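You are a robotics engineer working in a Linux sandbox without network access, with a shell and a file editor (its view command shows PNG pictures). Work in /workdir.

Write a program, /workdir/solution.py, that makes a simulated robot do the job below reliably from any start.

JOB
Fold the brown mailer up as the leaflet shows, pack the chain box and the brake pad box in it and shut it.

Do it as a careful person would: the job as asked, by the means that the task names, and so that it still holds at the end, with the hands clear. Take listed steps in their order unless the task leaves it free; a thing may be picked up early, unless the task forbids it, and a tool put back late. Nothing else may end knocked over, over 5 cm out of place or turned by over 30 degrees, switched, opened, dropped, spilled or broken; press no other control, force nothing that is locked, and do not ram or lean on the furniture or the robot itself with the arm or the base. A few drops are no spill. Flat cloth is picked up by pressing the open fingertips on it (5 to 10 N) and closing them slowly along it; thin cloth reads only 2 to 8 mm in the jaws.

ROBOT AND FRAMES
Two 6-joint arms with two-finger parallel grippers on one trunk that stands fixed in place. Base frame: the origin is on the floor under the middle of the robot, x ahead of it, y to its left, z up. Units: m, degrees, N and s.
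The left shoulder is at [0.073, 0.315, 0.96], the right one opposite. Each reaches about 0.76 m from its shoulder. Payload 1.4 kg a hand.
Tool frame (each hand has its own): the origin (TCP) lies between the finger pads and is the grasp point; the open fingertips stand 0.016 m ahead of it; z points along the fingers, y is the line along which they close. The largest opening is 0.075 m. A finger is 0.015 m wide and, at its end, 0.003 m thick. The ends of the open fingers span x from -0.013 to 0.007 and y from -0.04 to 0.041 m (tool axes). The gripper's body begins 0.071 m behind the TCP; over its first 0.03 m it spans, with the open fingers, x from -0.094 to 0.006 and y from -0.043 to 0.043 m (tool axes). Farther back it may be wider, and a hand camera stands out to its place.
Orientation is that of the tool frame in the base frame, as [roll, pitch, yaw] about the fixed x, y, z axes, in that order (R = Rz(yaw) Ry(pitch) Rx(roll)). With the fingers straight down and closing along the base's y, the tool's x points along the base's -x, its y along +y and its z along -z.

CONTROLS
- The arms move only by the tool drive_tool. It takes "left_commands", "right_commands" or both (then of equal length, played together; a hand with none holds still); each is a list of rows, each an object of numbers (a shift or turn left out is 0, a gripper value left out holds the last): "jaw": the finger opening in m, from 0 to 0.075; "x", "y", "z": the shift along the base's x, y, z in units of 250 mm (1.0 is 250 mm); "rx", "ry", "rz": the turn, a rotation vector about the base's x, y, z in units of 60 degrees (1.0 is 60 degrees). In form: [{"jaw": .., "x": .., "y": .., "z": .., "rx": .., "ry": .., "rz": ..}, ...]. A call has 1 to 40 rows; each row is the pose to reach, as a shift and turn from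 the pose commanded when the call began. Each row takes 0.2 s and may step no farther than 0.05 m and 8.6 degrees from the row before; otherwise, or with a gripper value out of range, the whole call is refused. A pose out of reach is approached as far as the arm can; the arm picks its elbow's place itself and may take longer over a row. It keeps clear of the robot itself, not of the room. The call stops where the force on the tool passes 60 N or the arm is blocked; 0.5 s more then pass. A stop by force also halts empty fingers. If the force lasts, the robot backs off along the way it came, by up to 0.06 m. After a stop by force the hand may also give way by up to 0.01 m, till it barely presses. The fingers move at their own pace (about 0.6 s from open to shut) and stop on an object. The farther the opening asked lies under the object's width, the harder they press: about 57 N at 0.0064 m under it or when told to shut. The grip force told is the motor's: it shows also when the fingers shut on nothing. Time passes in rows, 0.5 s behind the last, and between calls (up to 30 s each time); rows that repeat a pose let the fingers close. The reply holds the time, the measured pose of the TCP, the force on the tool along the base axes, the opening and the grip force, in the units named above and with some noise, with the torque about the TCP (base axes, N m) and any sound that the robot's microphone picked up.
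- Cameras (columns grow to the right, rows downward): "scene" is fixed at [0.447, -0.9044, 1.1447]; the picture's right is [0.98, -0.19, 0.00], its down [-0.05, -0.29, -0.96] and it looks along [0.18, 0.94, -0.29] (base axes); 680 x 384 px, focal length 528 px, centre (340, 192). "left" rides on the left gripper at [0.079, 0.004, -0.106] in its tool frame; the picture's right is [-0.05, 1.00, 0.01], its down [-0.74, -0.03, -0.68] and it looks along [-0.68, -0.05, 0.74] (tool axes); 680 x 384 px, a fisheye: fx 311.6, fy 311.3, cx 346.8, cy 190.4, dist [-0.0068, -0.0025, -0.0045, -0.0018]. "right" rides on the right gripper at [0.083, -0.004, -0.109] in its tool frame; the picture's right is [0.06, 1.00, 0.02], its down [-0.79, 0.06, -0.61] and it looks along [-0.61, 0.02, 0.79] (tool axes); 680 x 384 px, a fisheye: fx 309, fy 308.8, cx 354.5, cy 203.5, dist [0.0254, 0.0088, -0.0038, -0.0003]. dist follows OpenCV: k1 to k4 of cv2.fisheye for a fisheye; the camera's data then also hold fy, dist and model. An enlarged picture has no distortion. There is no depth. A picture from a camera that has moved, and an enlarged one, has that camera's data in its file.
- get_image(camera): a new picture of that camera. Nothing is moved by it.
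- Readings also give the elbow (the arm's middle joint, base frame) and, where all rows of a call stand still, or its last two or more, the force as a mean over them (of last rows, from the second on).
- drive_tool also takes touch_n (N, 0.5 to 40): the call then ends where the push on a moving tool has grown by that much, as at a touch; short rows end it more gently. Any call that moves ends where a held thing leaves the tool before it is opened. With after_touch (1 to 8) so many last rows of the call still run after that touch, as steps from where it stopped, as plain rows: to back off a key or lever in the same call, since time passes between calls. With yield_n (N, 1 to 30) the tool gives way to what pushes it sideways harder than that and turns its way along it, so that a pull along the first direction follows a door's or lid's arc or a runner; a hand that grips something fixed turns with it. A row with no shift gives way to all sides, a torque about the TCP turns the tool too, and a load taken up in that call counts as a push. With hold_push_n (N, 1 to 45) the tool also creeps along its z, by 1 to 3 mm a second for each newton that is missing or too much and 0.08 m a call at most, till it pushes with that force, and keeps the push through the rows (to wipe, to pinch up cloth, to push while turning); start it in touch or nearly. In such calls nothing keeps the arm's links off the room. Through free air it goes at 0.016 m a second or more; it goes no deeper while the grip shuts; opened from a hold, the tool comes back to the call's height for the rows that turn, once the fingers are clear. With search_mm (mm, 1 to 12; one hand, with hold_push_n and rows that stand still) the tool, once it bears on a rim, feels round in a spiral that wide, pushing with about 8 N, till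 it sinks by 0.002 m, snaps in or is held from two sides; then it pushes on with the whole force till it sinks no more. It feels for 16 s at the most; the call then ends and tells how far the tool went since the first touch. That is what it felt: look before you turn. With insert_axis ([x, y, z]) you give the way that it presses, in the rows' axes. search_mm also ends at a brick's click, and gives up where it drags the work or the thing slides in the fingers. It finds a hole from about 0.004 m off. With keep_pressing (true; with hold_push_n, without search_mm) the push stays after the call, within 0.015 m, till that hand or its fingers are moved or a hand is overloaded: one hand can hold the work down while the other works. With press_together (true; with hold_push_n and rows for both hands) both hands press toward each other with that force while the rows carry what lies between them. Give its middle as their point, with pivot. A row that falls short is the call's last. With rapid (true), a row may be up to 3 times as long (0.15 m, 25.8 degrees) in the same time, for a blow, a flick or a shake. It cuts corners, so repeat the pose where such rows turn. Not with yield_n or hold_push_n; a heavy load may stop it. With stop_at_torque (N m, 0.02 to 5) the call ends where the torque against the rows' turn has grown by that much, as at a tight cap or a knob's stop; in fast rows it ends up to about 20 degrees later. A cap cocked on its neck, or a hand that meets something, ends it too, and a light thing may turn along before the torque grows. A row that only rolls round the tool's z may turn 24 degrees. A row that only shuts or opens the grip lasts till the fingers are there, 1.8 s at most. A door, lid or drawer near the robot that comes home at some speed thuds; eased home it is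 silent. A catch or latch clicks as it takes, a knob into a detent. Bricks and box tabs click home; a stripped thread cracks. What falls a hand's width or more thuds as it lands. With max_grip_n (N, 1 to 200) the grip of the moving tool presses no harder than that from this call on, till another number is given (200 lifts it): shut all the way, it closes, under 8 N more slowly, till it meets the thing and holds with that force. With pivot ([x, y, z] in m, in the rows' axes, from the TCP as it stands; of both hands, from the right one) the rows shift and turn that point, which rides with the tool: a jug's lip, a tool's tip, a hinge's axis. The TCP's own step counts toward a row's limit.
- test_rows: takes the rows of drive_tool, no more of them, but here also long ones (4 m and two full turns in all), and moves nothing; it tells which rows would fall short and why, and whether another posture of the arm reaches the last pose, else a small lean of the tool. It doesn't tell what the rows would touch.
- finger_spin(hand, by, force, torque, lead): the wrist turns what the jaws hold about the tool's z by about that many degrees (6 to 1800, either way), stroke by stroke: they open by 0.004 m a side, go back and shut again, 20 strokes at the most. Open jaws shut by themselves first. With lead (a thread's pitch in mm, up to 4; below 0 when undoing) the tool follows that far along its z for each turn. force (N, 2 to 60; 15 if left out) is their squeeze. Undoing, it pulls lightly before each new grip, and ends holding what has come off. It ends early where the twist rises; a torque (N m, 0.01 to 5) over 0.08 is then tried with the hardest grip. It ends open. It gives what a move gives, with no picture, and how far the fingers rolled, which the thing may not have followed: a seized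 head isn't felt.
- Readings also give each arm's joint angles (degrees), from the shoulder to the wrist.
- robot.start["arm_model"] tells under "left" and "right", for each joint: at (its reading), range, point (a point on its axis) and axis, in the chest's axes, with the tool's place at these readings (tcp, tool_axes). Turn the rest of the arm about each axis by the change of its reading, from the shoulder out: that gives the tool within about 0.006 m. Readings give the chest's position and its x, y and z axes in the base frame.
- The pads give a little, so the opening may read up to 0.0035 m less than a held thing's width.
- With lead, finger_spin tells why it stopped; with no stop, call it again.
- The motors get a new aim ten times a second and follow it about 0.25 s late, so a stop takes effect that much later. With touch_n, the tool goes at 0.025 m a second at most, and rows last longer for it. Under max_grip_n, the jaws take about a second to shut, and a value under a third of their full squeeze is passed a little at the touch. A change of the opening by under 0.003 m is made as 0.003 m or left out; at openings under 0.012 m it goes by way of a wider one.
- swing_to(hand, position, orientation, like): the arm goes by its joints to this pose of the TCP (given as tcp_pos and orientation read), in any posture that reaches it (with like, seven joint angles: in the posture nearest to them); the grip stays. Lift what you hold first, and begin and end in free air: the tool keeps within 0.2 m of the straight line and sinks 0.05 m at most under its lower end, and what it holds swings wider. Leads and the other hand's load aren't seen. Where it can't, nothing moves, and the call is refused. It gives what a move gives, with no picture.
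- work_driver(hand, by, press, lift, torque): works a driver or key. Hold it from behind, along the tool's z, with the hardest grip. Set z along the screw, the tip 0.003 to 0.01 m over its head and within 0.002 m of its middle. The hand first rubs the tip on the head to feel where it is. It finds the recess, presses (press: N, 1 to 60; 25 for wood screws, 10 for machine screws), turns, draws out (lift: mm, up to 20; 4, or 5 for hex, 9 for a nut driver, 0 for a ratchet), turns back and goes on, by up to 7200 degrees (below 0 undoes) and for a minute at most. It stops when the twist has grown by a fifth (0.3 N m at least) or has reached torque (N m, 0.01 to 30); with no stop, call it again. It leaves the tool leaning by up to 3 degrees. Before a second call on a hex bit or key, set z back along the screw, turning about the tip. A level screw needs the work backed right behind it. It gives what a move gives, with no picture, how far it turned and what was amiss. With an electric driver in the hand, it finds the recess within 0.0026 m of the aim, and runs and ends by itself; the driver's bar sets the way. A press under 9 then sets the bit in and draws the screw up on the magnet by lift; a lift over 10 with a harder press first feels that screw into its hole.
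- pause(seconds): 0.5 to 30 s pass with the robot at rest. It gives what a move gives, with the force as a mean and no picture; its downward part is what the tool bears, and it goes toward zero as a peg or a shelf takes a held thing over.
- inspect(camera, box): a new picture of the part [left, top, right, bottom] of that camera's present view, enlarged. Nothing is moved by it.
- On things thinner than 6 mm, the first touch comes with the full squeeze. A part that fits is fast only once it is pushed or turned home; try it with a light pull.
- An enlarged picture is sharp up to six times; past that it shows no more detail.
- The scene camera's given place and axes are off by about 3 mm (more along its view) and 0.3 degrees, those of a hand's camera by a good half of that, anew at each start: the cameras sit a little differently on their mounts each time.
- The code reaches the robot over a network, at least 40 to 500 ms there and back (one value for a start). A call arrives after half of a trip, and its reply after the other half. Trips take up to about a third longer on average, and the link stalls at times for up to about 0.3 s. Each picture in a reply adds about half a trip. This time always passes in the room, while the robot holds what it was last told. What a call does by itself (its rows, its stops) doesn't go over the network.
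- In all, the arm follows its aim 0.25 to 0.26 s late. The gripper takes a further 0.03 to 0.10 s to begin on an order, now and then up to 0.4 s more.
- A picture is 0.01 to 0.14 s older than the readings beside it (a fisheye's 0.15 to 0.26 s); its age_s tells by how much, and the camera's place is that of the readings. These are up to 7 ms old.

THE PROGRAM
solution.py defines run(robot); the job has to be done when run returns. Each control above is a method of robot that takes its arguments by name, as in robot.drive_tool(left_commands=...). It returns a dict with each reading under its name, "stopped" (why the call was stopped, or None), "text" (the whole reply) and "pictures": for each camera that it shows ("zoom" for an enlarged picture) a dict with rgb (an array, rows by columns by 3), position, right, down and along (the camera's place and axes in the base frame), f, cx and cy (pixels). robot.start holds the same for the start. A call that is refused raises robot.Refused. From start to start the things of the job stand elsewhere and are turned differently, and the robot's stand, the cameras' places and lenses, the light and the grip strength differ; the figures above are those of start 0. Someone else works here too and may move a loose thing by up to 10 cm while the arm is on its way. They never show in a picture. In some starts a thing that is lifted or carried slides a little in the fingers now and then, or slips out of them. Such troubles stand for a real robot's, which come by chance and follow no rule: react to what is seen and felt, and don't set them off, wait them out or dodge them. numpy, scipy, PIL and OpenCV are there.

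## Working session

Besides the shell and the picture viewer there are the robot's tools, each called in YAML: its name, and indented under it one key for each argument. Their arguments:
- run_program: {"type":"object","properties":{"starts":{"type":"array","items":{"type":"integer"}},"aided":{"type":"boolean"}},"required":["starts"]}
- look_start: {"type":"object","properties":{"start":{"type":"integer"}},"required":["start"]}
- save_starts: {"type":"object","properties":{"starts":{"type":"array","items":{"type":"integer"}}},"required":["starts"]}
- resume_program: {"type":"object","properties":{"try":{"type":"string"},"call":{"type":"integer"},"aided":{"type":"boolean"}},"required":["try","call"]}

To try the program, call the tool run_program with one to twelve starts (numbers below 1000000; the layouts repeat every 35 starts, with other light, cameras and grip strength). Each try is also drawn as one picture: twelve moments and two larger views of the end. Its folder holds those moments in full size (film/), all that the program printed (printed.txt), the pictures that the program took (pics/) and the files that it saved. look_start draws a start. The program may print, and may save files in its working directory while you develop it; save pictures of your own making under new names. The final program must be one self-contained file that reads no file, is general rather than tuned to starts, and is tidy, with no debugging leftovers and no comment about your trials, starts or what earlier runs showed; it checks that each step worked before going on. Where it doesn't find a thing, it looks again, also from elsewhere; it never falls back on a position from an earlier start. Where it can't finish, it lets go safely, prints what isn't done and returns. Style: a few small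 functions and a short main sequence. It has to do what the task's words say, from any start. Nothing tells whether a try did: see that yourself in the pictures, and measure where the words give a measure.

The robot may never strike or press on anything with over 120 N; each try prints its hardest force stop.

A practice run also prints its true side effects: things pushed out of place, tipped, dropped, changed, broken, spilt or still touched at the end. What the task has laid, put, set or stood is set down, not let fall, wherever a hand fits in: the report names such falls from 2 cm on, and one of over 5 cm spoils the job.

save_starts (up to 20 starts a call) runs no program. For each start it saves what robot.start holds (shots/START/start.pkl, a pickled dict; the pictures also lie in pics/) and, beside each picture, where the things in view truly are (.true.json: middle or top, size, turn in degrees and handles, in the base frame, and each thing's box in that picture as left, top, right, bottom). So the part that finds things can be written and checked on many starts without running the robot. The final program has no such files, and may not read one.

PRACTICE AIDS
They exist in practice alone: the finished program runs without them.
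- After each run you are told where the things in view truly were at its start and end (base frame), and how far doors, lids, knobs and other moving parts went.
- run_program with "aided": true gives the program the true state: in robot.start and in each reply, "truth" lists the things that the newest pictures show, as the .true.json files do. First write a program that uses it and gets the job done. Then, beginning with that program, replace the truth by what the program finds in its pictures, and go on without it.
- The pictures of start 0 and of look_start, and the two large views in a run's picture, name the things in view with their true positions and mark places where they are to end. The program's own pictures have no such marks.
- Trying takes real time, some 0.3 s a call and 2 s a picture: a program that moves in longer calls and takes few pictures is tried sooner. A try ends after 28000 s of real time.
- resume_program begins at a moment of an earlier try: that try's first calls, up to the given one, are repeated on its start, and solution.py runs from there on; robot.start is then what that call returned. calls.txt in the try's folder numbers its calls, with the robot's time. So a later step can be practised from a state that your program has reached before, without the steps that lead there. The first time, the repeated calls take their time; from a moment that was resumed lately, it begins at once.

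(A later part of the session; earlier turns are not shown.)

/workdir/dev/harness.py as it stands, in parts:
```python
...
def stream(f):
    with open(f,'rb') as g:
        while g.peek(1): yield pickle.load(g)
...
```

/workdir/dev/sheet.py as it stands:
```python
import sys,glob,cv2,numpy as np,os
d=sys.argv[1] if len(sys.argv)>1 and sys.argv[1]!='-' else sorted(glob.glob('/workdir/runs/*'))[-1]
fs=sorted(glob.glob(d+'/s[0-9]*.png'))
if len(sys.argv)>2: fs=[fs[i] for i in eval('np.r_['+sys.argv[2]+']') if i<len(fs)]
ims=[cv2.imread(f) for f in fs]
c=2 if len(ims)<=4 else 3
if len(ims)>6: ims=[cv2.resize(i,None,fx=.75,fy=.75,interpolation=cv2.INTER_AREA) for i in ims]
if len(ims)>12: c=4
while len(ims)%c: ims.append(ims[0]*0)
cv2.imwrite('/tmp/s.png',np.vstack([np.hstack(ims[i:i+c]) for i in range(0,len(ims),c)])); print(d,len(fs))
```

```bash
cd /workdir && cp -r src old/src_075 && dev/lg 075 3 | cut -c1-3500
```

```text
== 075_start0 S3@151 #168 rw=19/17 S4@168 #191 bw=33/34 S5@191 #202 f=32/33 [-7,3,0] #226 fw=84/84 bw=31/30 [2,3,-1] S6@226 #253 bw=84/141 S7@253 #261 bw=84/83 #278 bw=78/76 rbe=86/83 S8@278 #295 fw=79/79 rfe=90/85 S9@295 #320 lbe=85/85 S10@320 #337 lfe=88/88 S11@337 #361 fw=84/84 bw=84/83 low=5/7 lwt=2/0 liw=1/0 >>#380 stopped in row 2 (left hand): the force on the tool passed its limit at 73 N (the readings are from aft trouble @380 a move fell short (stopped in row 2 (left hand): the force on the tool passed its limit at 73 N (the readings are from after the stop); the commanded #389 low=46/52 lwt=45/45 liw=67/2 #396 liw=67/2 >>#437 heard: click, click S12@444 trouble @453 a place is out of reach for the right hand #466 rbe=92/83 trouble @466 a place is out of reach for the right hand #479 rbe=91/83 trouble @479 a place is out of reach for the right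 hand
== 075_start10 S3@125 #142 rw=14/15 S4@142 #165 bw=33/32 S5@165 #176 f=32/33 [-9,3,0] #200 fw=84/86 [0,3,0] S6@200 #227 bw=84/141 S7@227 #235 bw=85/83 #252 bw=78/76 rbe=87/83 S8@252 #269 fw=81/80 rfe=89/86 S9@269 #294 lbe=85/83 S10@294 #311 lfe=88/85 S11@311 #335 fw=86/86 bw=85/84 low=-0/0 lwt=2/6 liw=3/-2 not done @335 [408.9 2.4 -89.] M[-0.4 0.3 -0.] bw=84 fw=86 lbe=83 lfe=85 lw=1 l=1 rbe=83 rfe=85 rw=15 #360 low=6/4 lwt=-2/8 liw=10/0 >>#391 heard: click, click S12@398 #426 row=4/0 rwt=-1/6 riw=3/-2 not done @426 [410.1 1.5 -88.8] M[-1.4 -0.8 -0.2] bw=88 fw=88 lbe=90 lfe=90 liw=100 low=90 lwt=80 lw=1 l=1 rfe=85 riw=-2 rw=12 #446 rwt=-2/8 >>#465 stopped in row 2 (right hand): the force on the tool passed its limit at 70 N (the readings are from af trouble @465 a move fell short (stopped in row 2 (right hand): the force on the tool passed its limit at 70 N (the readings are from after the stop); the commanded #475 rbe=89/89 rw=13/76 row=50/50 rwt=45/43 riw=62/-26 #486 rbe=87/84 rw=16/76 riw=58/-26 observe failed trouble @499 the mailer does not look as it should
== 075_start13 S3@112 #129 rw=14/16 S4@129 #152 bw=34/34 S5@152 #163 f=32/34 [-9,3,0] #187 fw=83/84 [1,3,1] S6@187 #214 bw=84/141 S7@214 #222 bw=84/82 #239 bw=78/76 rbe=87/82 S8@239 #256 fw=82/80 rfe=89/84 S9@256 #281 lbe=85/83 S10@281 #298 lfe=90/87 S11@298 #322 fw=84/85 bw=85/83 low=4/0 lwt=5/11 liw=3/-1 >>#341 stopped in row 2 (left hand): the force on the tool passed its limit at 66 N (the readings are from aft trouble @341 a move fell short (stopped in row 2 (left hand): the force on the tool passed its limit at 66 N (the readings are from after the stop); the commanded #350 low=51/52 lwt=57/46 liw=70/8 #357 lwt=58/46 liw=71/8 rfe=93/84 >>#391 stopped in row 1 (right hand): the force on the tool passed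 its limit at 60 N (the readings are from af trouble @391 a move fell short (stopped in row 1 (right hand): the force on the tool passed its limit at 60 N (the readings are from after the stop); the commanded #401 lbe=85/89 low=82/90 lwt=62/69 liw=82/109 #408 liw=82/109 >>#452 heard: click, click #458 rfe=92/84 S12@458 trouble @467 a place is out of reach for the right hand trouble @480 a place is out of reach for the right hand trouble @493 a place is out of reach for the right hand
== 075_start24 S3@168 #174 [0,3,0] #185 rw=15/17 S4@185 #208 bw=33/32 S5@208 #219 f=31/33 [-6,3,-1] observe failed trouble @249 the mailer does not look as it should observe failed observe failed observe failed
== 075_start31 S3@158 #175 rw=16/17 S4@175 #198 bw=34/34 S5@198 #209 f=32/33 [-7,1,0] #233 fw=85/84 bw=26/26 S6@233 #260 bw=83/138 S7@260 #268 bw=82/81 [1,-3,0] #285 bw=76/74 rbe=84/81 S8@285 #302 fw=81/80 rfe=88/83 S9@302 #327 lbe=86/83 S10@327 #344 lfe=88/86 S11@344 #368 fw=86/85 bw=83/82 low=4/0 lwt=-5/4 liw=-1/-2 not done @368 [419.7 -5.3 -87.8] M[-0. -0.9 -0.1] bw=82 fw=85 lbe=83 lfe=86 lw=1 l=1 rbe=81 rfe=83 rw=18 #393 low=11/6 lwt=-2/7 >>#422 heard: click, click S12@429 #457 rw=12/13 row=2/0 rwt=-2/3 riw=5/-2 not done @457 [422.2 -6. -86.4] M[-1.7 -0.3 -0.4] bw=89 fw=88 lbe=90 lfe=90 liw=100 low=90 lwt=80 lw=1 l=2 rfe=83 rw=13 tf=-1 #477 row=7/5 rwt=-4/5 >>#496 stopped in row 2 (right hand): the force on the tool passed its limit at 73 N (the readings are from af trouble @496 a move fell short (stopped in row 2 (right hand): the force on the tool passed its limit at 73 N (the readings are from after the stop); the commanded observe failed observe failed
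== 075_start7 S3@129 #146 rw=16/17 S4@146 #169 bw=34/34 S5@169 #180 f=33/33 [-8,1,1] #204 fw=83/84 S6@204 #231 bw=83/141 S7@231 #239 bw=84/82 #256 bw=78/75 rbe=88/84 S8@256 #273 fw=82/80 rfe=89/85 S9@273 #298 lbe=85/84 S10@298 #315 lfe=88/86 S11@315 #339 fw=84/84 bw=84/83 low=3/0 lwt=3/9 liw=1/-1 not done @339 [424.6 -5.4 -88.] M[-1.4 0.4 -0.] bw=83 fw=84 lbe=84 lfe=86 lw=1 l=1 rbe=83 rfe=85 rw=18 #364 low=5/4 >>#395 heard: click, click S12@402 #430 rw=15/12 row=6/-0 rwt=-2/10 riw=3/-1 trouble @453 the right inner wall did not roll in #463 rw=18/84 row=40/50 rwt=56/8 riw=57/1 #470 rw=22/84 row=39/50 rwt=56/8 riw=58/1 >>#496 stopped in row 2 (right hand): the force on the tool passed its limit at 69 N (the readings are from af trouble @496 a move fell short (stopped in row 2 (right hand): the force on the tool passed its limit at 69 N (the readings are from after the stop); the commanded #506 rfe=89/89 rbe=86/89 rw=24/102 row=87/86 rwt=43/82 riw=58/1 #514 rw=23/101 rwt=40/82 riw=58/2 >>#550 heard: click, click #557 rw=26/88 S13@557 #577 rw=27/88 S14@587 #604 rw=25/88 S15@614 trouble @617 a side wall was missed trouble @624 a side wall was missed trouble @631 a side wall was missed
```

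```bash
cd /workdir && dev/tr 362 381 075_start0; echo; dev/tr 362 393 075_start10
```

```text
#362 L[-186 -15 129] e[-1 0 -1] w0 R[47 15 -8] e[3 -12 -11] p[0 0 -28] w0 | 
#363 L[-241 -11 7] e[-1 -1 0] w0 | 
#364 L[-174 -4 6] e[-3 6 0] w0 R[54 11 -9] e[11 -16 -12] p[0 0 -28] w0 | M[416 -10 -84] liw=7 lwt=8 low=16
#365 L[-173 -4 11] e[-3 6 0] w0 | low=19
#366 L[-168 -10 25] e[-1 0 -1] p[1 -1 0] w0 | low=24
#367 L[-161 -12 42] e[0 -2 0] p[1 -1 0] w0 | low=28
#368 L[-154 -14 50] e[-1 -4 -1] p[1 -1 0] w10 | liw=5 lwt=6 low=38
#369 L[-144 -13 59] e[0 -3 1] p[1 -1 1] w20 | low=51
#370 L[-131 -12 65] e[1 -2 3] p[2 0 1] w32 | low=63
#371 L[-118 -10 65] e[0 0 2] p[2 0 0] w42 | low=74 bw=82
#372 L[-101 -9 65] e[0 1 1] p[2 0 0] w42 | low=86 lbe=89
#373 L[-88 -10 67] e[0 0 -1] p[2 0 0] w32 | lwt=11 low=91 lfe=99 lbe=96
#374 L[-89 -10 69] e[1 0 0] p[2 0 0] w24 | lwt=7
#375 L[-86 -9 69] e[1 1 3] p[3 0 -1] w24 | lwt=16 liw=8 lbe=106 lfe=116
#376 L[-81 -9 66] e[4 1 4] p[3 0 -1] w24 | lwt=55
#377 L[-80 -9 62] e[4 1 5] p[3 -1 -2] w24 | lwt=81
#378 L[-81 -11 59] e[3 -1 9] p[2 -1 -4] w24 | liw=14 lfe=119
#379 L[-83 -13 55] e[0 -3 14] p[2 -1 -6] w24 | 
#380 L[-82 -6 64] e[2 4 32] p[2 0 -8] w24 R[47 29 3] e[3 3 1] p[0 0 -28] w0 | M[418 -11 -83] liw=11 lfe=113
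#380 >> stopped in row 2 (left hand): the force on the tool passed its limit at 73 N (the readings are from after the stop); the commanded pose is now the measured one

#362 L[-240 -9 8] e[0 1 1] w0 | 
#363 L[-172 -10 6] e[-1 0 0] w0 | liw=8 lwt=19 low=15
#364 L[-171 -10 10] e[-1 0 -1] w0 | low=17
#365 L[-168 -10 25] e[-1 0 -2] w0 | low=22
#366 L[-160 -10 41] e[0 0 -1] p[0 0 1] w0 | liw=6 lwt=18 low=28
#367 L[-153 -10 51] e[0 0 -1] p[1 0 1] w10 | liw=3 lwt=13 low=42
#368 L[-143 -10 59] e[1 0 0] p[1 0 1] w20 | low=55
#369 L[-132 -8 64] e[0 2 3] p[1 0 1] w32 | low=66 lbe=84
#370 L[-117 -11 65] e[1 -1 3] p[1 0 1] w43 | low=78 lfe=88 lbe=87
#371 L[-100 -11 66] e[2 -1 2] p[1 0 1] w43 | low=90 lfe=90 lbe=90
#372 L[-91 -10 66] e[-3 0 -2] w32 | lwt=25 liw=7 lfe=104 bw=82 lbe=98 fw=85
#373 L[-90 -10 69] e[0 0 0] p[1 0 1] w24 | lwt=23 low=92 lfe=107
#374 L[-87 -11 68] e[0 0 2] p[1 0 1] w24 | lwt=42 lfe=109 lbe=101
#375 L[-83 -11 64] e[2 0 2] p[1 0 1] w24 | lwt=68
#376 L[-80 -10 61] e[4 0 4] p[1 0 0] w24 | lwt=83 liw=14 lfe=107
#377 L[-80 -8 53] e[4 2 3] p[1 -1 0] w25 | liw=48 lfe=93 lbe=95
#378 L[-81 -10 42] e[3 1 1] p[0 -1 -1] w25 | lwt=85 liw=63 low=90 lfe=90 lbe=93
#379 L[-82 -12 31] e[2 -2 -1] p[-1 -1 -1] w25 | liw=72 lbe=89
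#380 L[-85 -14 20] e[-2 -4 -2] p[-1 -1 -1] w25 | liw=80
#381 L[-83 -11 21] e[4 -1 -1] w25 | liw=78
#382 L[-87 -13 21] e[0 -2 -1] w8 | liw=112 lwt=68
#384 L[-91 -24 10] e[-4 -14 -12] p[0 0 -35] w8 | 
#390 | liw=109 lwt=71
#391 L[-92 -24 9] e[-4 -13 -13] p[0 0 -35] w9 | liw=100 lwt=80
#391 >> heard: click, click
#392 | bw=86
#393 L[-88 -12 20] e[-1 -2 -1] w9 | fw=87
```

```bash
cd /workdir; diff old/src_073/j_sides.py src/j_sides.py; ls runs/075_start0 | grep -v '^v' | tr '\n' ' '
```

```text
39a40,43
> def strip_gap(mailer, side):
>     return mailer.spot(INNER[side], (223.4 * side, 0, 0))[2]
> 
> 
41c45
<     """Push a finger's pad against a side strip's end and bend the inner wall up."""
---
>     """Push a finger's pad against a side strip's end and bend the strip up, so that a finger fits under it."""
47c51
<     mailer.hoped = {INNER[side]: 30}
---
>     mailer.hoped = {OUTER[side]: 6, RIM[side]: 6, INNER[side]: 6}
51,53c55,57
<     rig.arms[side].push = -5 * side * mailer.frame[:3, 0]
<     rig.trace({side: [at(208, 40, 25), at(187, 48, 38), at(181, 52, 38)]}, 3)
<     rig.ease(side, [at(245, 25, 38)])
---
>     rig.arms[side].push = -2.5 * side * mailer.frame[:3, 0]
>     rig.trace({side: [at(210, 42, 28), at(202, 58, 40), at(193, 70, 44)]}, 3)
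>     rig.ease(side, [at(245, 25, 44)])
56c60
<     return mailer.angles[INNER[side]] > 16
---
>     return strip_gap(mailer, side) > 12
72c76
<                         *map(astride, (58, 57, 56, 54, 50, 41, 32), (60, 45, 30, 15, 0, 0, 0))):
---
>                         *map(astride, (58, 57, 56, 54, 50, 41, 32, 22), (60, 45, 30, 15, 0, 0, 0, 0))):
75,78c79
<     rig.arms[side].push = 0 * Z
<     rig.grip(side, 0, 20)
<     if rig.arms[side].opening < 7:
<         raise Trouble('the %s did not roll in' % INNER[side])
---
>     rig.ease(side, [finger(mailer, side, (87, -10, 22), 0, 25)])
81,92c82,98
< def seat_tabs(rig, mailer, side):
<     """Wipe down the inner wall, pressing it outward, for its tabs to click into the floor's slots."""
<     def at(x, z):
<         return finger(mailer, side, (x, -12, z), -8, 25, -30)
< 
<     rig.arms[side].jaw = 30
<     rig.trace({side: [at(84, 26)]}, 3, max_grip_n=200)
<     rig.trace({side: [at(80, 50)]}, 5)
<     push_against(rig, mailer, side, 10)
<     rig.trace({side: [at(84, 38), at(84, 15)]}, 3)
<     push_against(rig, mailer, side, 0)
<     rig.trace({side: [at(78, 15)]})
---
> def seat_tabs(rig, side):
>     """Squeeze the rolled wall until its tabs have crept over the floor to their slots, then pull it down into them."""
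>     arm, rig.clicks = rig.arms[side], 0
>     for _ in range(6):
>         rig.grip(side, 0)
>         rig.wait(6)
>         if arm.opening < 11:
>             break
>         rig.grip(side, 34)
>     if not 6 < arm.opening < 11:
>         raise Trouble('the %s did not roll in' % INNER[side])
>     rig.press({side: -35 * Z})
>     for force in (200, 35, 25, 18, 12):
>         if rig.clicks < 2:
>             rig.grip(side, 0, force)
>             rig.wait(2)
>     return rig.clicks >= 2
99c105
<     if not (ready and (mailer.angles[INNER[side]] > 16 or lift_strip(rig, mailer, side))):
---
>     if not (ready and (strip_gap(mailer, side) > 12 or lift_strip(rig, mailer, side))):
102c108
<     rig.clicks, mailer.hoped = 0, {OUTER[side]: 52, RIM[side]: 38, INNER[side]: 72}
---
>     mailer.hoped = {OUTER[side]: 52, RIM[side]: 48, INNER[side]: 60}  # where it springs to unless it locks
104,113c110,112
<     if mailer.angles[INNER[-side]] != 90:
<         rig.press({-side: 0 * Z})
<         rig.trace({-side: [rig.arms[-side].goal @ shift(z=-90)]}, 20)
<         press_on(rig, mailer, -side, tongs(mailer, -side, (122, -5, CARD), 42), 60, 15)
<     for _ in range(3):
<         seat_tabs(rig, mailer, side)
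<         if rig.clicks >= 2:
<             locked = FRONT, BACK, *(part[side] for part in (FRONT_EAR, BACK_EAR, OUTER, RIM, INNER))
<             mailer.angles, mailer.hoped = {**mailer.angles, **dict.fromkeys(locked, 90)}, {}
<             break
---
>     if seat_tabs(rig, side):
>         locked = FRONT, BACK, *(part[side] for part in (FRONT_EAR, BACK_EAR, OUTER, RIM, INNER))
>         mailer.angles, mailer.hoped = {**mailer.angles, **dict.fromkeys(locked, 90)}, {}
115c114
<     return rig.clicks >= 2
---
>     return mailer.angles[INNER[side]] == 90
calls.txt ck.pkl film film.png log.txt pics printed.txt s000.png s001.png s002.png s003.png solution.py trace.txt 
```

```bash
cd /workdir && for r in 075_start0 075_start10 075_start13 075_start31 075_start7; do echo "== $r"; grep -E 'roll_in|seat_tabs' runs/$r/trace.txt | grep -v '| $' | sed -E 's/^#([0-9]+) [^ ]+ [LR](\[[^]]*\]) e(\[[^]]*\])[^|]*\| ?(.*)/\1e\3\4/; s/^#([0-9]+) [^|]*\| ?(.*)/\1 \2/' | sed -E 's/[lr](ow|wt|iw|fe|be)=/\1/g' | tr '\n' ';' | sed 's/; */; /g' | cut -c1-3800; echo; done
```

```text
== 075_start0
364e[-3 6 0]M[416 -10 -84] iw7 wt8 ow16; 365e[-3 6 0]ow19; 366e[-1 0 -1]ow24; 367e[0 -2 0]ow28; 368e[-1 -4 -1]iw5 wt6 ow38; 369e[0 -3 1]ow51; 370e[1 -2 3]ow63; 371e[0 0 2]ow74 bw=82; 372e[0 1 1]ow86 be89; 373e[0 0 -1]wt11 ow91 fe99 be96; 374e[1 0 0]wt7; 375e[1 1 3]wt16 iw8 be106 fe116; 376e[4 1 4]wt55; 377e[4 1 5]wt81; 378e[3 -1 9]iw14 fe119; 380e[2 4 32]M[418 -11 -83] iw11 fe113; 417e[0 1 1]ow59; 418e[1 0 1]ow70; 419e[-1 0 0]wt50 ow80 be88; 420e[0 2 -1]wt47 ow90 fe90 be90; 422e[1 0 2]wt59; 423e[1 0 1]wt78 iw6 fe93 be92; 424e[1 0 3]wt86 iw15; 425e[2 2 2]wt89 iw41; 426e[2 1 2]iw55 fe91; 427e[1 -1 -1]iw64 wt91; 428e[0 -3 -2]iw69 be90; 429e[3 -2 -1]fe89; 430e[-2 -3 0]iw111 wt69; 435 iw108 wt72; 436e[-10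 -10 -11]iw104 wt76; 437 iw97 wt83 bw=87 fw=87; 

== 075_start10
363e[-1 0 0]iw8 wt19 ow15; 364e[-1 0 -1]ow17; 365e[-1 0 -2]ow22; 366e[0 0 -1]iw6 wt18 ow28; 367e[0 0 -1]iw3 wt13 ow42; 368e[1 0 0]ow55; 369e[0 2 3]ow66 be84; 370e[1 -1 3]ow78 fe88 be87; 371e[2 -1 2]ow90 fe90 be90; 372e[-3 0 -2]wt25 iw7 fe104 bw=82 be98 fw=85; 373e[0 0 0]wt23 ow92 fe107; 374e[0 0 2]wt42 fe109 be101; 375e[2 0 2]wt68; 376e[4 0 4]wt83 iw14 fe107; 377e[4 2 3]iw48 fe93 be95; 378e[3 1 1]wt85 iw63 ow90 fe90 be93; 379e[2 -2 -1]iw72 be89; 380e[-2 -4 -2]iw80; 381e[4 -1 -1]iw78; 382e[0 -2 -1]iw112 wt68; 390 iw109 wt71; 391e[-4 -13 -13]iw100 wt80; 392 bw=86; 449e[1 1 -1]iw8 wt20 ow14; 451e[1 0 -3]ow19; 452e[0 0 0]ow26; 453e[0 0 -1]iw3 wt14 ow39; 454e[1 0 1]ow51 be85; 455e[0 0 2]wt7 iw-3 ow67 be87; 456e[-2 -7 -5]wt82 wt-13 iw-12 iw98 ow80 fe88 rw=14 tilt=2; 457e[7 3 -3]M[409 5 -88] wt-18 iw-17 ow84 be89 rw=16; 458e[-8 -6 -5]M[412 11 -86] wt86 wt-23 iw94 ow86 rw=20 tilt=5; 459e[4 9 3]iw-15; 460e[-12 -7 -6]M[406 16 -89] wt-13 iw-13 ow90 fe90 be91 rw=54 tilt=1; 461e[2 -3 2]wt4 iw-15 fe116 be99 rw=74; 462e[2 -3 8]wt21 iw-17 rw=93; 463e[3 -3 12]wt45 iw-26 rw=132; 464e[4 -5 17]wt58 iw-39; 465e[-12 -2 -2]wt79 iw-56 ow88 fe89 be89 rw=128; 

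== 075_start13
325e[-4 10 1]M[419 -12 -89] iw10 wt30; 326e[-4 10 -1]ow2; 327e[2 -6 -2]iw8 wt27 ow12; 328e[1 -4 -1]iw6 wt24 ow20; 329e[1 -3 0]ow34; 330e[1 -1 1]iw4 wt21 ow46; 331e[-1 1 2]ow56; 332e[0 1 3]ow68 bw=81 be84; 333e[0 -1 0]ow80 be87 fw=84; 334e[-1 0 1]wt18 ow88 fe89 be89; 335e[0 0 1]iw3; 336e[0 1 1]wt22 ow90; 337e[2 1 4]wt43 iw7 fe107 be100; 338e[3 1 6]wt78; 339e[1 0 9]wt81 iw22; 341e[2 5 31]M[421 -13 -87] wt83 iw19; 378e[0 1 1]ow55; 379e[1 0 3]wt49 ow65; 380e[1 0 1]wt53 ow75 be86; 381e[0 0 -1]wt46 ow88 fe89 be89; 383e[0 -1 2]wt51 ow90; 384e[1 -1 0]wt74 iw14; 385e[-1 -1 3]wt82 iw24; 386e[2 2 4]wt87 iw39; 387e[2 2 4]wt90 iw54; 388e[2 0 1]iw64; 389e[-1 -1 0]iw70 wt92; 391e[5 0 1]M[423 -21 -87] iw110 wt70; 423e[1 0 0]fe87; 430e[0 1 2]ow52; 431e[-3 -1 0]ow66; 432e[-2 -1 -1]ow86 fe89 bw=82 be89; 433e[-1 0 0]ow88; 436e[-2 1 1]wt56 ow86; 437e[-1 1 2]wt64 iw76; 438e[1 0 2]wt70 iw80 ow88; 439e[0 -1 1]iw84 wt73; 440e[0 -2 1]iw88 wt75; 442e[-1 -1 1]iw111 ow90 wt69; 450 wt71; 451e[-8 -10 -11]iw102 wt79; 452 iw99 wt81 bw=87 fw=88; 

== 075_start31
396e[-1 1 -1]iw6 wt14 ow18; 398e[0 0 -1]ow24; 399e[0 -1 0]ow30; 400e[0 0 -2]iw3 wt12 ow42; 401e[0 0 -1]ow54; 402e[2 1 2]ow68; 403e[2 0 4]ow79 fe88 be87; 404e[1 -1 1]ow90 fe90 be90; 405e[-2 0 -2]wt23 iw8 ow92 fe112 bw=81 be104; 407e[1 0 2]wt40 fe114; 408e[1 0 0]wt71; 409e[-1 0 4]wt79 iw17 fe110; 410e[0 3 3]wt77 iw55 ow89 fe92 be93; 411e[-1 0 1]iw74 fe89 be89; 412e[-3 -4 -1]iw84; 413e[-3 -5 -1]iw90; 414e[4 -2 0]iw88 wt74; 415e[-1 -2 -1]iw112 wt68 fw=83; 420 iw107 wt73; 421 iw103 wt77 bw=82; 422e[-8 -11 -15]iw99 wt81 bw=86 fw=86; 423 bw=88; 480e[-3 -3 -4]M[423 -2 -86] iw6 wt13 ow19; 482e[0 0 -1]ow23; 483e[0 0 0]ow29; 484e[0 0 -2]iw3 wt10 ow40 be85; 485e[0 0 0]ow53 fe85 be86; 486e[0 2 3]wt6 iw-1 ow66 fe87; 487e[-5 -3 -5]wt-10 iw-11 ow78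 be88 rw=16 tilt=2; 488e[-8 -3 -5]M[424 2 -86] wt-14 iw-20 ow84 fe89 rw=20; 489e[-16 -4 -5]M[423 10 -85]; 490e[1 0 1]iw98; 491e[-18 -5 -5]M[420 13 -86] wt-10 wt83 iw-18 ow89 rw=51; 492e[-3 -3 2]M[420 15 -86] wt3 iw-14 ow90 be90 rw=72 tilt=0; 493e[-22 -5 -5]M[421 19 -85] wt11 iw-8 rw=87; 494e[-5 0 13]wt32 iw-13 rw=136; 495e[-3 -3 16]wt43 iw-24; 496e[-26 1 -2]M[428 26 -83] wt35 iw-15; 

== 075_start7
367e[-1 0 2]iw6 wt21 ow15; 369e[-1 0 -1]ow21; 370e[-1 -1 -1]wt20 ow28; 371e[-2 -1 -2]iw3 wt16 ow41; 372e[0 0 1]ow55; 373e[1 1 3]ow67; 374e[1 0 3]ow78 be87 fw=84; 375e[1 0 2]ow90 fe90 be90; 376e[-3 0 -2]wt29 ow92 iw7 fe109 be104; 377e[0 0 0]wt26; 378e[0 0 2]wt42 fe114 be106; 379e[4 1 4]wt67 be105; 380e[4 1 4]wt81 iw13 fe112; 381e[2 1 9]wt69 iw48 fe109 bw=82; 382e[4 2 2]wt82 iw64 fe96 be96; 383e[3 1 1]iw71 wt84; 384e[3 -3 -2]iw75 fe94 wt86 be94 bw=83; 385e[5 -1 -3]ow90; 386e[-3 -1 -2]fe90 iw111 wt69 be90; 393 iw110 wt70; 394 iw106 wt74; 395e[-8 -11 -14]iw99 wt81 bw=87 fw=87; 433e[-19 -3 -4]M[429 16 -86] wt84 iw1 iw97 wt12; 434e[-23 -4 -4]M[429 20 -86]; 435e[-26 -4 -4]M[424 23 -88] iw7 wt86 iw94 wt22 ow10; 436e[-25 -4 -4]M[426 22 -87] ow16; 437e[-2 -1 2]ow26; 438e[-1 0 1]ow35; 439e[-1 1 3]ow46 be85; 440e[0 1 1]iw4 wt19 ow58; 441e[2 1 -1]iw-10 wt-12 ow79 fe88 be88 rw=20; 442e[3 2 -3]M[428 22 -86] iw-14 wt-19 ow85 rw=26; 443e[1 1 -2]iw-12 wt-16 ow83; 444e[-4 0 4]ow89 rw=53; 445e[-6 0 3]wt-6 iw-7 fe90 rw=70; 446e[-6 2 9]wt6 iw-4 rw=86 be90; 447e[-2 -4 1]wt14 iw8 rw=138; 448e[0 -4 1]wt18 rw=144; 449e[3 -2 2]wt22 iw4; 450e[6 -1 5]fe92 wt26 be93 iw1; 452e[6 1 1]fe90 wt16 be90 iw3; 485e[0 0 1]ow55; 486e[1 1 1]ow66 fe87 be87; 487e[0 -1 2]ow78; 488e[0 -1 1]ow89 fe89 be89; 489e[-6 -3 -4]M[430 2 -87] iw-2; 491e[-9 -3 -4]M[430 6 -86] wt11 iw-3 rw=105; 492e[-15 -2 -4]M[432 14 -85] wt16 iw-6 rw=119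; 493e[2 1 8]rw=113; 494e[4 -2 12]wt26 rw=144; 495e[-1 -2 13]wt99 iw0 rw=110; 496e[-15 4 0]M[437 15 -84] rw=108; 523e[0 0 -1]ow50; 524e[0 0 -1]fe85; 530e[-1 1 2]ow54; 531e[0 1 2]wt60 ow63 fe86 be87; 532e[1 1 2]M[434 18 -84] iw-1 ow74 rw=150; 533e[0 1 0]wt50 ow87 fe89 be89 rw=162; 534e[0 0 -2]wt48 ow89; 535e[-1 -1 0]wt61 ow90 rw=166; 536e[0 -1 0]wt83 iw3 rw=103; 537e[0 -1 1]wt99 iw6; 538e[-3 -3 -4]iw22 rw=142; 539e[-2 4 6]iw40 rw=152; 540e[-2 -3 -1]iw57 rw=149; 541e[-1 -6 -1]iw62; 543e[-5 -2 -4]M[436 20 -83] iw110 wt70; 550e[4 -15 -13]iw99 wt81 fw=89; 
```

```bash
cd /workdir && for r in 075_start0 075_start10 075_start13 075_start31 075_start7; do echo "== $r"; grep -E 'lift_strip' runs/$r/trace.txt | grep -v '| $' | sed -E 's/^#([0-9]+) [^ ]+ [LR](\[[^]]*\]) e(\[[^]]*\])[^|]*\| ?(.*)/\1\2e\3\4/; s/^#([0-9]+) [^|]*\| ?(.*)/\1 \2/' | sed -E 's/[lr](ow|wt|iw|fe|be)=/\1/g' | tr '\n' ';' | sed 's/; */; /g' | cut -c1-3800; echo; done; dev/tr 444 454 075_start0 | cut -c1-150; grep -E '^#45[0-3] ' runs/075_start0/trace.txt | cut -d' ' -f1,2 | tr '\n' ' '
```

```text
== 075_start0
354[-193 -1 34]e[4 -1 0]iw14 wt14; 355[-177 -1 84]e[1 -1 0]iw10 wt10 ow26; 356[-232 1 38]e[-1 1 0]iw0 wt0 ow7; 

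== 075_start10
328[-192 0 35]e[6 0 0]iw13 wt13; 329[-175 -2 86]e[3 -1 2]iw-2 wt6; 353[-190 0 35]e[7 1 0]iw10 wt21; 354[-177 0 84]e[2 0 0]ow21; 355[-230 1 40]e[0 1 1]iw0 wt8 ow4; 419[194 -1 33]e[-4 -1 -2]iw12 wt12; 420[174 -1 87]e[-4 -1 3]iw-2 wt6; 439[188 -1 34]e[-9 -1 0]iw9 wt21; 440[177 -1 84]e[-2 -1 0]ow18; 441[231 1 38]e[0 1 -1]iw0 wt8 ow2; 

== 075_start13
315[-193 -2 34]e[4 -2 0]iw13 wt13; 316[-177 -1 83]e[2 -1 -1]wt34 ow10; 317[-232 0 40]e[-1 0 1]iw-1 wt11 ow0; 

== 075_start31
361[-193 -2 32]e[5 -2 -2]M[419 -5 -88] iw12 wt12; 362[-173 -2 86]e[6 -2 2]iw-2 wt4; 386[-193 -2 33]e[5 -2 -1]iw10 wt18; 387[-176 -2 84]e[3 -1 0]ow24; 388[-231 1 38]e[0 1 -1]iw1 wt7 ow6; 450[192 -1 32]e[-6 -1 -2]iw13 wt12 fw=88; 451[174 -3 86]e[-5 -3 2]iw-2 wt3; 470[190 -2 34]e[-7 -2 -1]iw11 wt17; 471[176 -1 84]e[-3 -1 0]iw9 ow24; 472[231 0 40]e[0 0 1]iw0 wt5 ow5; 

== 075_start7
332[-194 -1 33]e[3 -1 -1]iw13 wt12; 333[-178 -1 84]e[1 -1 0]iw14 wt31 ow12; 334[-230 0 39]e[0 0 0]iw-1 wt9 ow0; 355[-208 -1 4]e[-4 -1 1]wt7; 357[-189 -1 34]e[8 -1 0]iw9 wt24; 358[-176 -1 85]e[2 -1 1]ow21; 359[-231 0 40]e[0 0 1]iw0 wt11 ow4; 423[193 0 33]e[-4 0 -1]iw13 wt12; 424[177 0 84]e[-1 0 0]iw15 wt31 ow12; 425[231 -1 38]e[0 -1 -1]iw-1 wt10 ow-0; 

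#445 L[-184 23 183] e[1 0 2] w74 R[45 30 5] e[-1 3 2] w0 | M[420 -11 -83]
#446 R[183 -15 128] e[-2 0 -2] w0 | 
#447 L[-185 -14 130] e[0 1 0] w40 | 
#448 L[-90 -22 49] e[0 0 1] w40 | 
#449 L[-90 -22 49] e[0 0 1] w9 | 
#450 L[-93 -25 44] e[-3 -3 -4] p[0 0 -15] w9 | 
#451 R[154 -4 199] e[-1 -1 -1] w74 | 
#450 hold_down/pinch_wall/press #451 observe/look_at/glide #452 look/look/wait #453 look_at/look/look 
```

```bash
cd /workdir && dev/tr 209 250 075_start24 | cut -c1-150 | grep -v '| $'; dev/st 557 620 075_start7; python dev/sheet.py runs/075_start7 2:5
```

```text
#212 R[85 126 89] e[-1 -1 2] w71 | tf=-2
#213 R[86 163 22] e[0 -1 1] w71 | M[435 4 -87] tilt=33
#224 L[10 37 8] e[0 -1 5] w26 | M[427 4 -87] fw=5 low=2 tilt=12
#225 L[2 27 -8] e[-8 -10 -12] p[0 0 -28] w26 | bw=28 fw=24 tilt=3
#227 R[46 -103 5] e[1 -5 -4] w0 | bw=26 fw=22
#228 R[46 -100 17] e[1 -4 -4] p[0 1 1] w0 | fw=30
#229 R[45 -87 34] e[0 1 1] p[-1 3 2] w0 | fw=48
#230 R[43 -76 44] e[-2 1 1] p[-1 3 2] w0 | fw=63
#231 R[43 -66 47] e[-2 -3 -1] p[0 3 2] w0 | bw=21 fw=76
#232 R[41 -42 56] e[-4 9 8] p[0 4 3] w0 | bw=18 fw=108 tilt=1
#233 L[2 27 -9] e[-7 -11 -13] p[0 0 -28] w26 R[42 -32 52] e[-3 6 6] p[1 3 1] w0 | bw=15 fw=118
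#234 R[44 -23 44] e[-1 4 3] p[1 2 1] w0 | bw=12 fw=132
#235 R[46 -18 38] e[1 1 4] p[2 1 0] w0 | fw=139 rfe=-7 low=-0 lfe=-7
#236 R[46 -15 34] e[1 1 4] p[2 1 -1] w0 | fw=144 rfe=-19 lfe=-19
#237 R[46 -14 33] e[1 2 3] p[2 1 -2] w0 | rfe=-24 lfe=-24
#238 | bw=9 fw=146 rfe=-26 lfe=-26
#239 R[44 -78 42] e[-1 -1 -1] w0 | fw=87 rfe=-12 lfe=-12
559:M[435 18 -84] 581:M[428 17 -82] 582:M[424 17 -82] l=-4 583:l=-1 608:M[409 172 -76] rwt=85 riw=95 rw=101 
runs/075_start7 3
```

```bash
cd /workdir && for r in 075_start0 075_start10 075_start13 075_start31 075_start7 072_start24; do echo "== $r"; n=$(grep -m1 'raise_front/press_on/press' runs/$r/trace.txt | cut -d' ' -f1 | tr -d '#'); dev/tr $((n-1)) $n $r | cut -c1-100;  dev/st $((n+1)) $((n+17)) $r; done; ls runs/075_start24/film; cd dev; python - <<'E'
from harness import *
for r in ('075_start24','075_start0','075_start31'):
    k,d,m,h=[e for e in stream(f'/workdir/runs/{r}/ck.pkl') if e[3]['n']<=230][-1]
    print(r,[a.errors[:10] for a in d['arms'].values()],m.mat.round().tolist())
E
```

```text
== 075_start0
#207 L[13 41 9] e[3 3 6] w26 R[46 -97 2] e[1 -1 -1] w0 | M[422 -2 -87] bw=31 fw=3 tilt=10
#208 L[4 33 -8] e[-5 -4 -12] p[0 0 -28] w25 R[48 -102 -2] e[2 -5 -4] w0 | fw=18 tilt=0
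210:fw=21 211:fw=33 212:fw=50 213:fw=64 214:fw=78 215:fw=94 216:fw=110 217:fw=126 218:fw=137 rfe=-4 lfe=-4 219:fw=140 rfe=-11 lfe=-11 220:rfe=-13 lfe=-13 222:fw=84 rfe=-1 lfe=-1 
== 075_start10
#181 L[11 36 8] e[1 -1 5] w26 R[45 -99 2] e[0 -2 -1] w0 | M[413 1 -90] fw=6 low=2 tilt=10
#182 L[4 25 -9] e[-6 -13 -13] p[0 0 -28] w26 | fw=26 tilt=1
184:fw=24 185:bw=30 fw=32 186:fw=50 187:fw=65 188:fw=81 189:fw=103 190:fw=116 191:fw=128 192:fw=138 rfe=-5 low=0 lfe=-5 193:fw=142 rfe=-15 lfe=-15 194:rfe=-18 lfe=-18 195:rfe=-20 lfe=-20 196:fw=86 rfe=-8 lfe=-8 
== 075_start13
#168 L[11 38 9] e[1 0 6] w26 | M[422 -5 -91] bw=32 fw=4 tilt=10
#169 L[3 30 -9] e[-7 -8 -12] p[0 0 -28] w26 R[46 -99 2] e[1 -2 -1] w0 | fw=24 tilt=0
171:fw=22 172:fw=31 173:fw=47 174:fw=62 175:fw=77 176:fw=93 177:fw=110 178:fw=124 179:fw=136 rfe=-3 lfe=-3 180:fw=140 rfe=-10 lfe=-10 181:rfe=-13 lfe=-13 183:fw=84 rfe=-1 lfe=-1 
== 075_start31
#214 L[13 41 9] e[3 3 5] w26 R[46 -96 2] e[1 0 0] w0 | M[421 -4 -88] bw=31 fw=3 tilt=11
#215 L[4 33 -9] e[-6 -5 -12] p[0 0 -28] w26 | fw=24 tilt=2
217:bw=28 fw=21 218:fw=26 219:fw=44 220:fw=62 221:fw=76 222:bw=27 fw=97 tilt=0 223:fw=110 224:fw=126 225:fw=137 rfe=-4 lfe=-4 226:fw=140 rfe=-10 lfe=-10 227:rfe=-14 lfe=-14 229:fw=84 rfe=-1 lfe=-1 
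== 075_start7
#185 L[12 40 9] e[2 2 6] w26 | M[422 -7 -89] bw=31 fw=3 tilt=9
#186 L[3 33 -8] e[-7 -5 -12] p[0 0 -28] w26 | fw=24 tilt=0
188:fw=20 189:fw=27 190:fw=43 191:fw=64 192:fw=76 193:fw=94 194:fw=108 195:fw=125 196:fw=136 rfe=-3 lfe=-3 197:fw=140 rfe=-9 lfe=-9 198:rfe=-12 lfe=-12 200:fw=84 rfe=-1 lfe=-1 
== 072_start24
#171 L[11 36 9] e[1 -2 5] w26 | M[424 -6 -91] fw=5 tilt=12
#172 L[4 26 -9] e[-6 -12 -13] p[0 0 -28] w26 | fw=27 tilt=1
174:fw=26 175:fw=33 176:bw=31 fw=50 177:fw=66 178:fw=79 179:fw=107 180:fw=118 181:fw=130 182:fw=140 rfe=-7 lfe=-7 183:rfe=-19 fw=144 lfe=-19 184:rfe=-25 lfe=-25 185:rfe=-26 fw=146 lfe=-26 186:fw=87 rfe=-13 lfe=-13 
00_0s.png
01_25s.png
02_51s.png
03_89s.png
04_118s.png
05_148s.png
06_186s.png
07_234s.png
08_293s.png
09_414s.png
10_550s.png
11_672s.png
075_start24 [array([ 0.1, -0. , -0. ,  3.2, -0.4,  0.5,  0.1,  0.1,  0.5,  0.9]), array([ 0.2,  0.2,  0. , -4.6,  0.5, -1.4,  0. ,  0.1,  0.4,  0.9])] [[313.0, -229.0], [789.0, -292.0], [865.0, 280.0], [389.0, 343.0]]
075_start0 [array([-0.2, -0.2,  0.8, -3.1,  0.6,  0.7,  0.1,  0.1,  0.5,  1. ]), array([-0.2,  0.4, -0.3,  1.6, -2.9, -1.1,  0. ,  0.1,  0.5,  1.2])] [[396.0, -176.0], [884.0, -176.0], [884.0, 404.0], [396.0, 404.0]]
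075_start31 [array([ 0.4,  0. , -0.6, -0.5,  1.6,  0.3,  0.1,  0.1,  0.6,  1. ]), array([ 0.3,  0. , -0.1,  2.5, -0.2,  0.8,  0. ,  0.1,  0.5,  0.8])] [[188.0, -368.0], [681.0, -415.0], [737.0, 175.0], [244.0, 222.0]]
```

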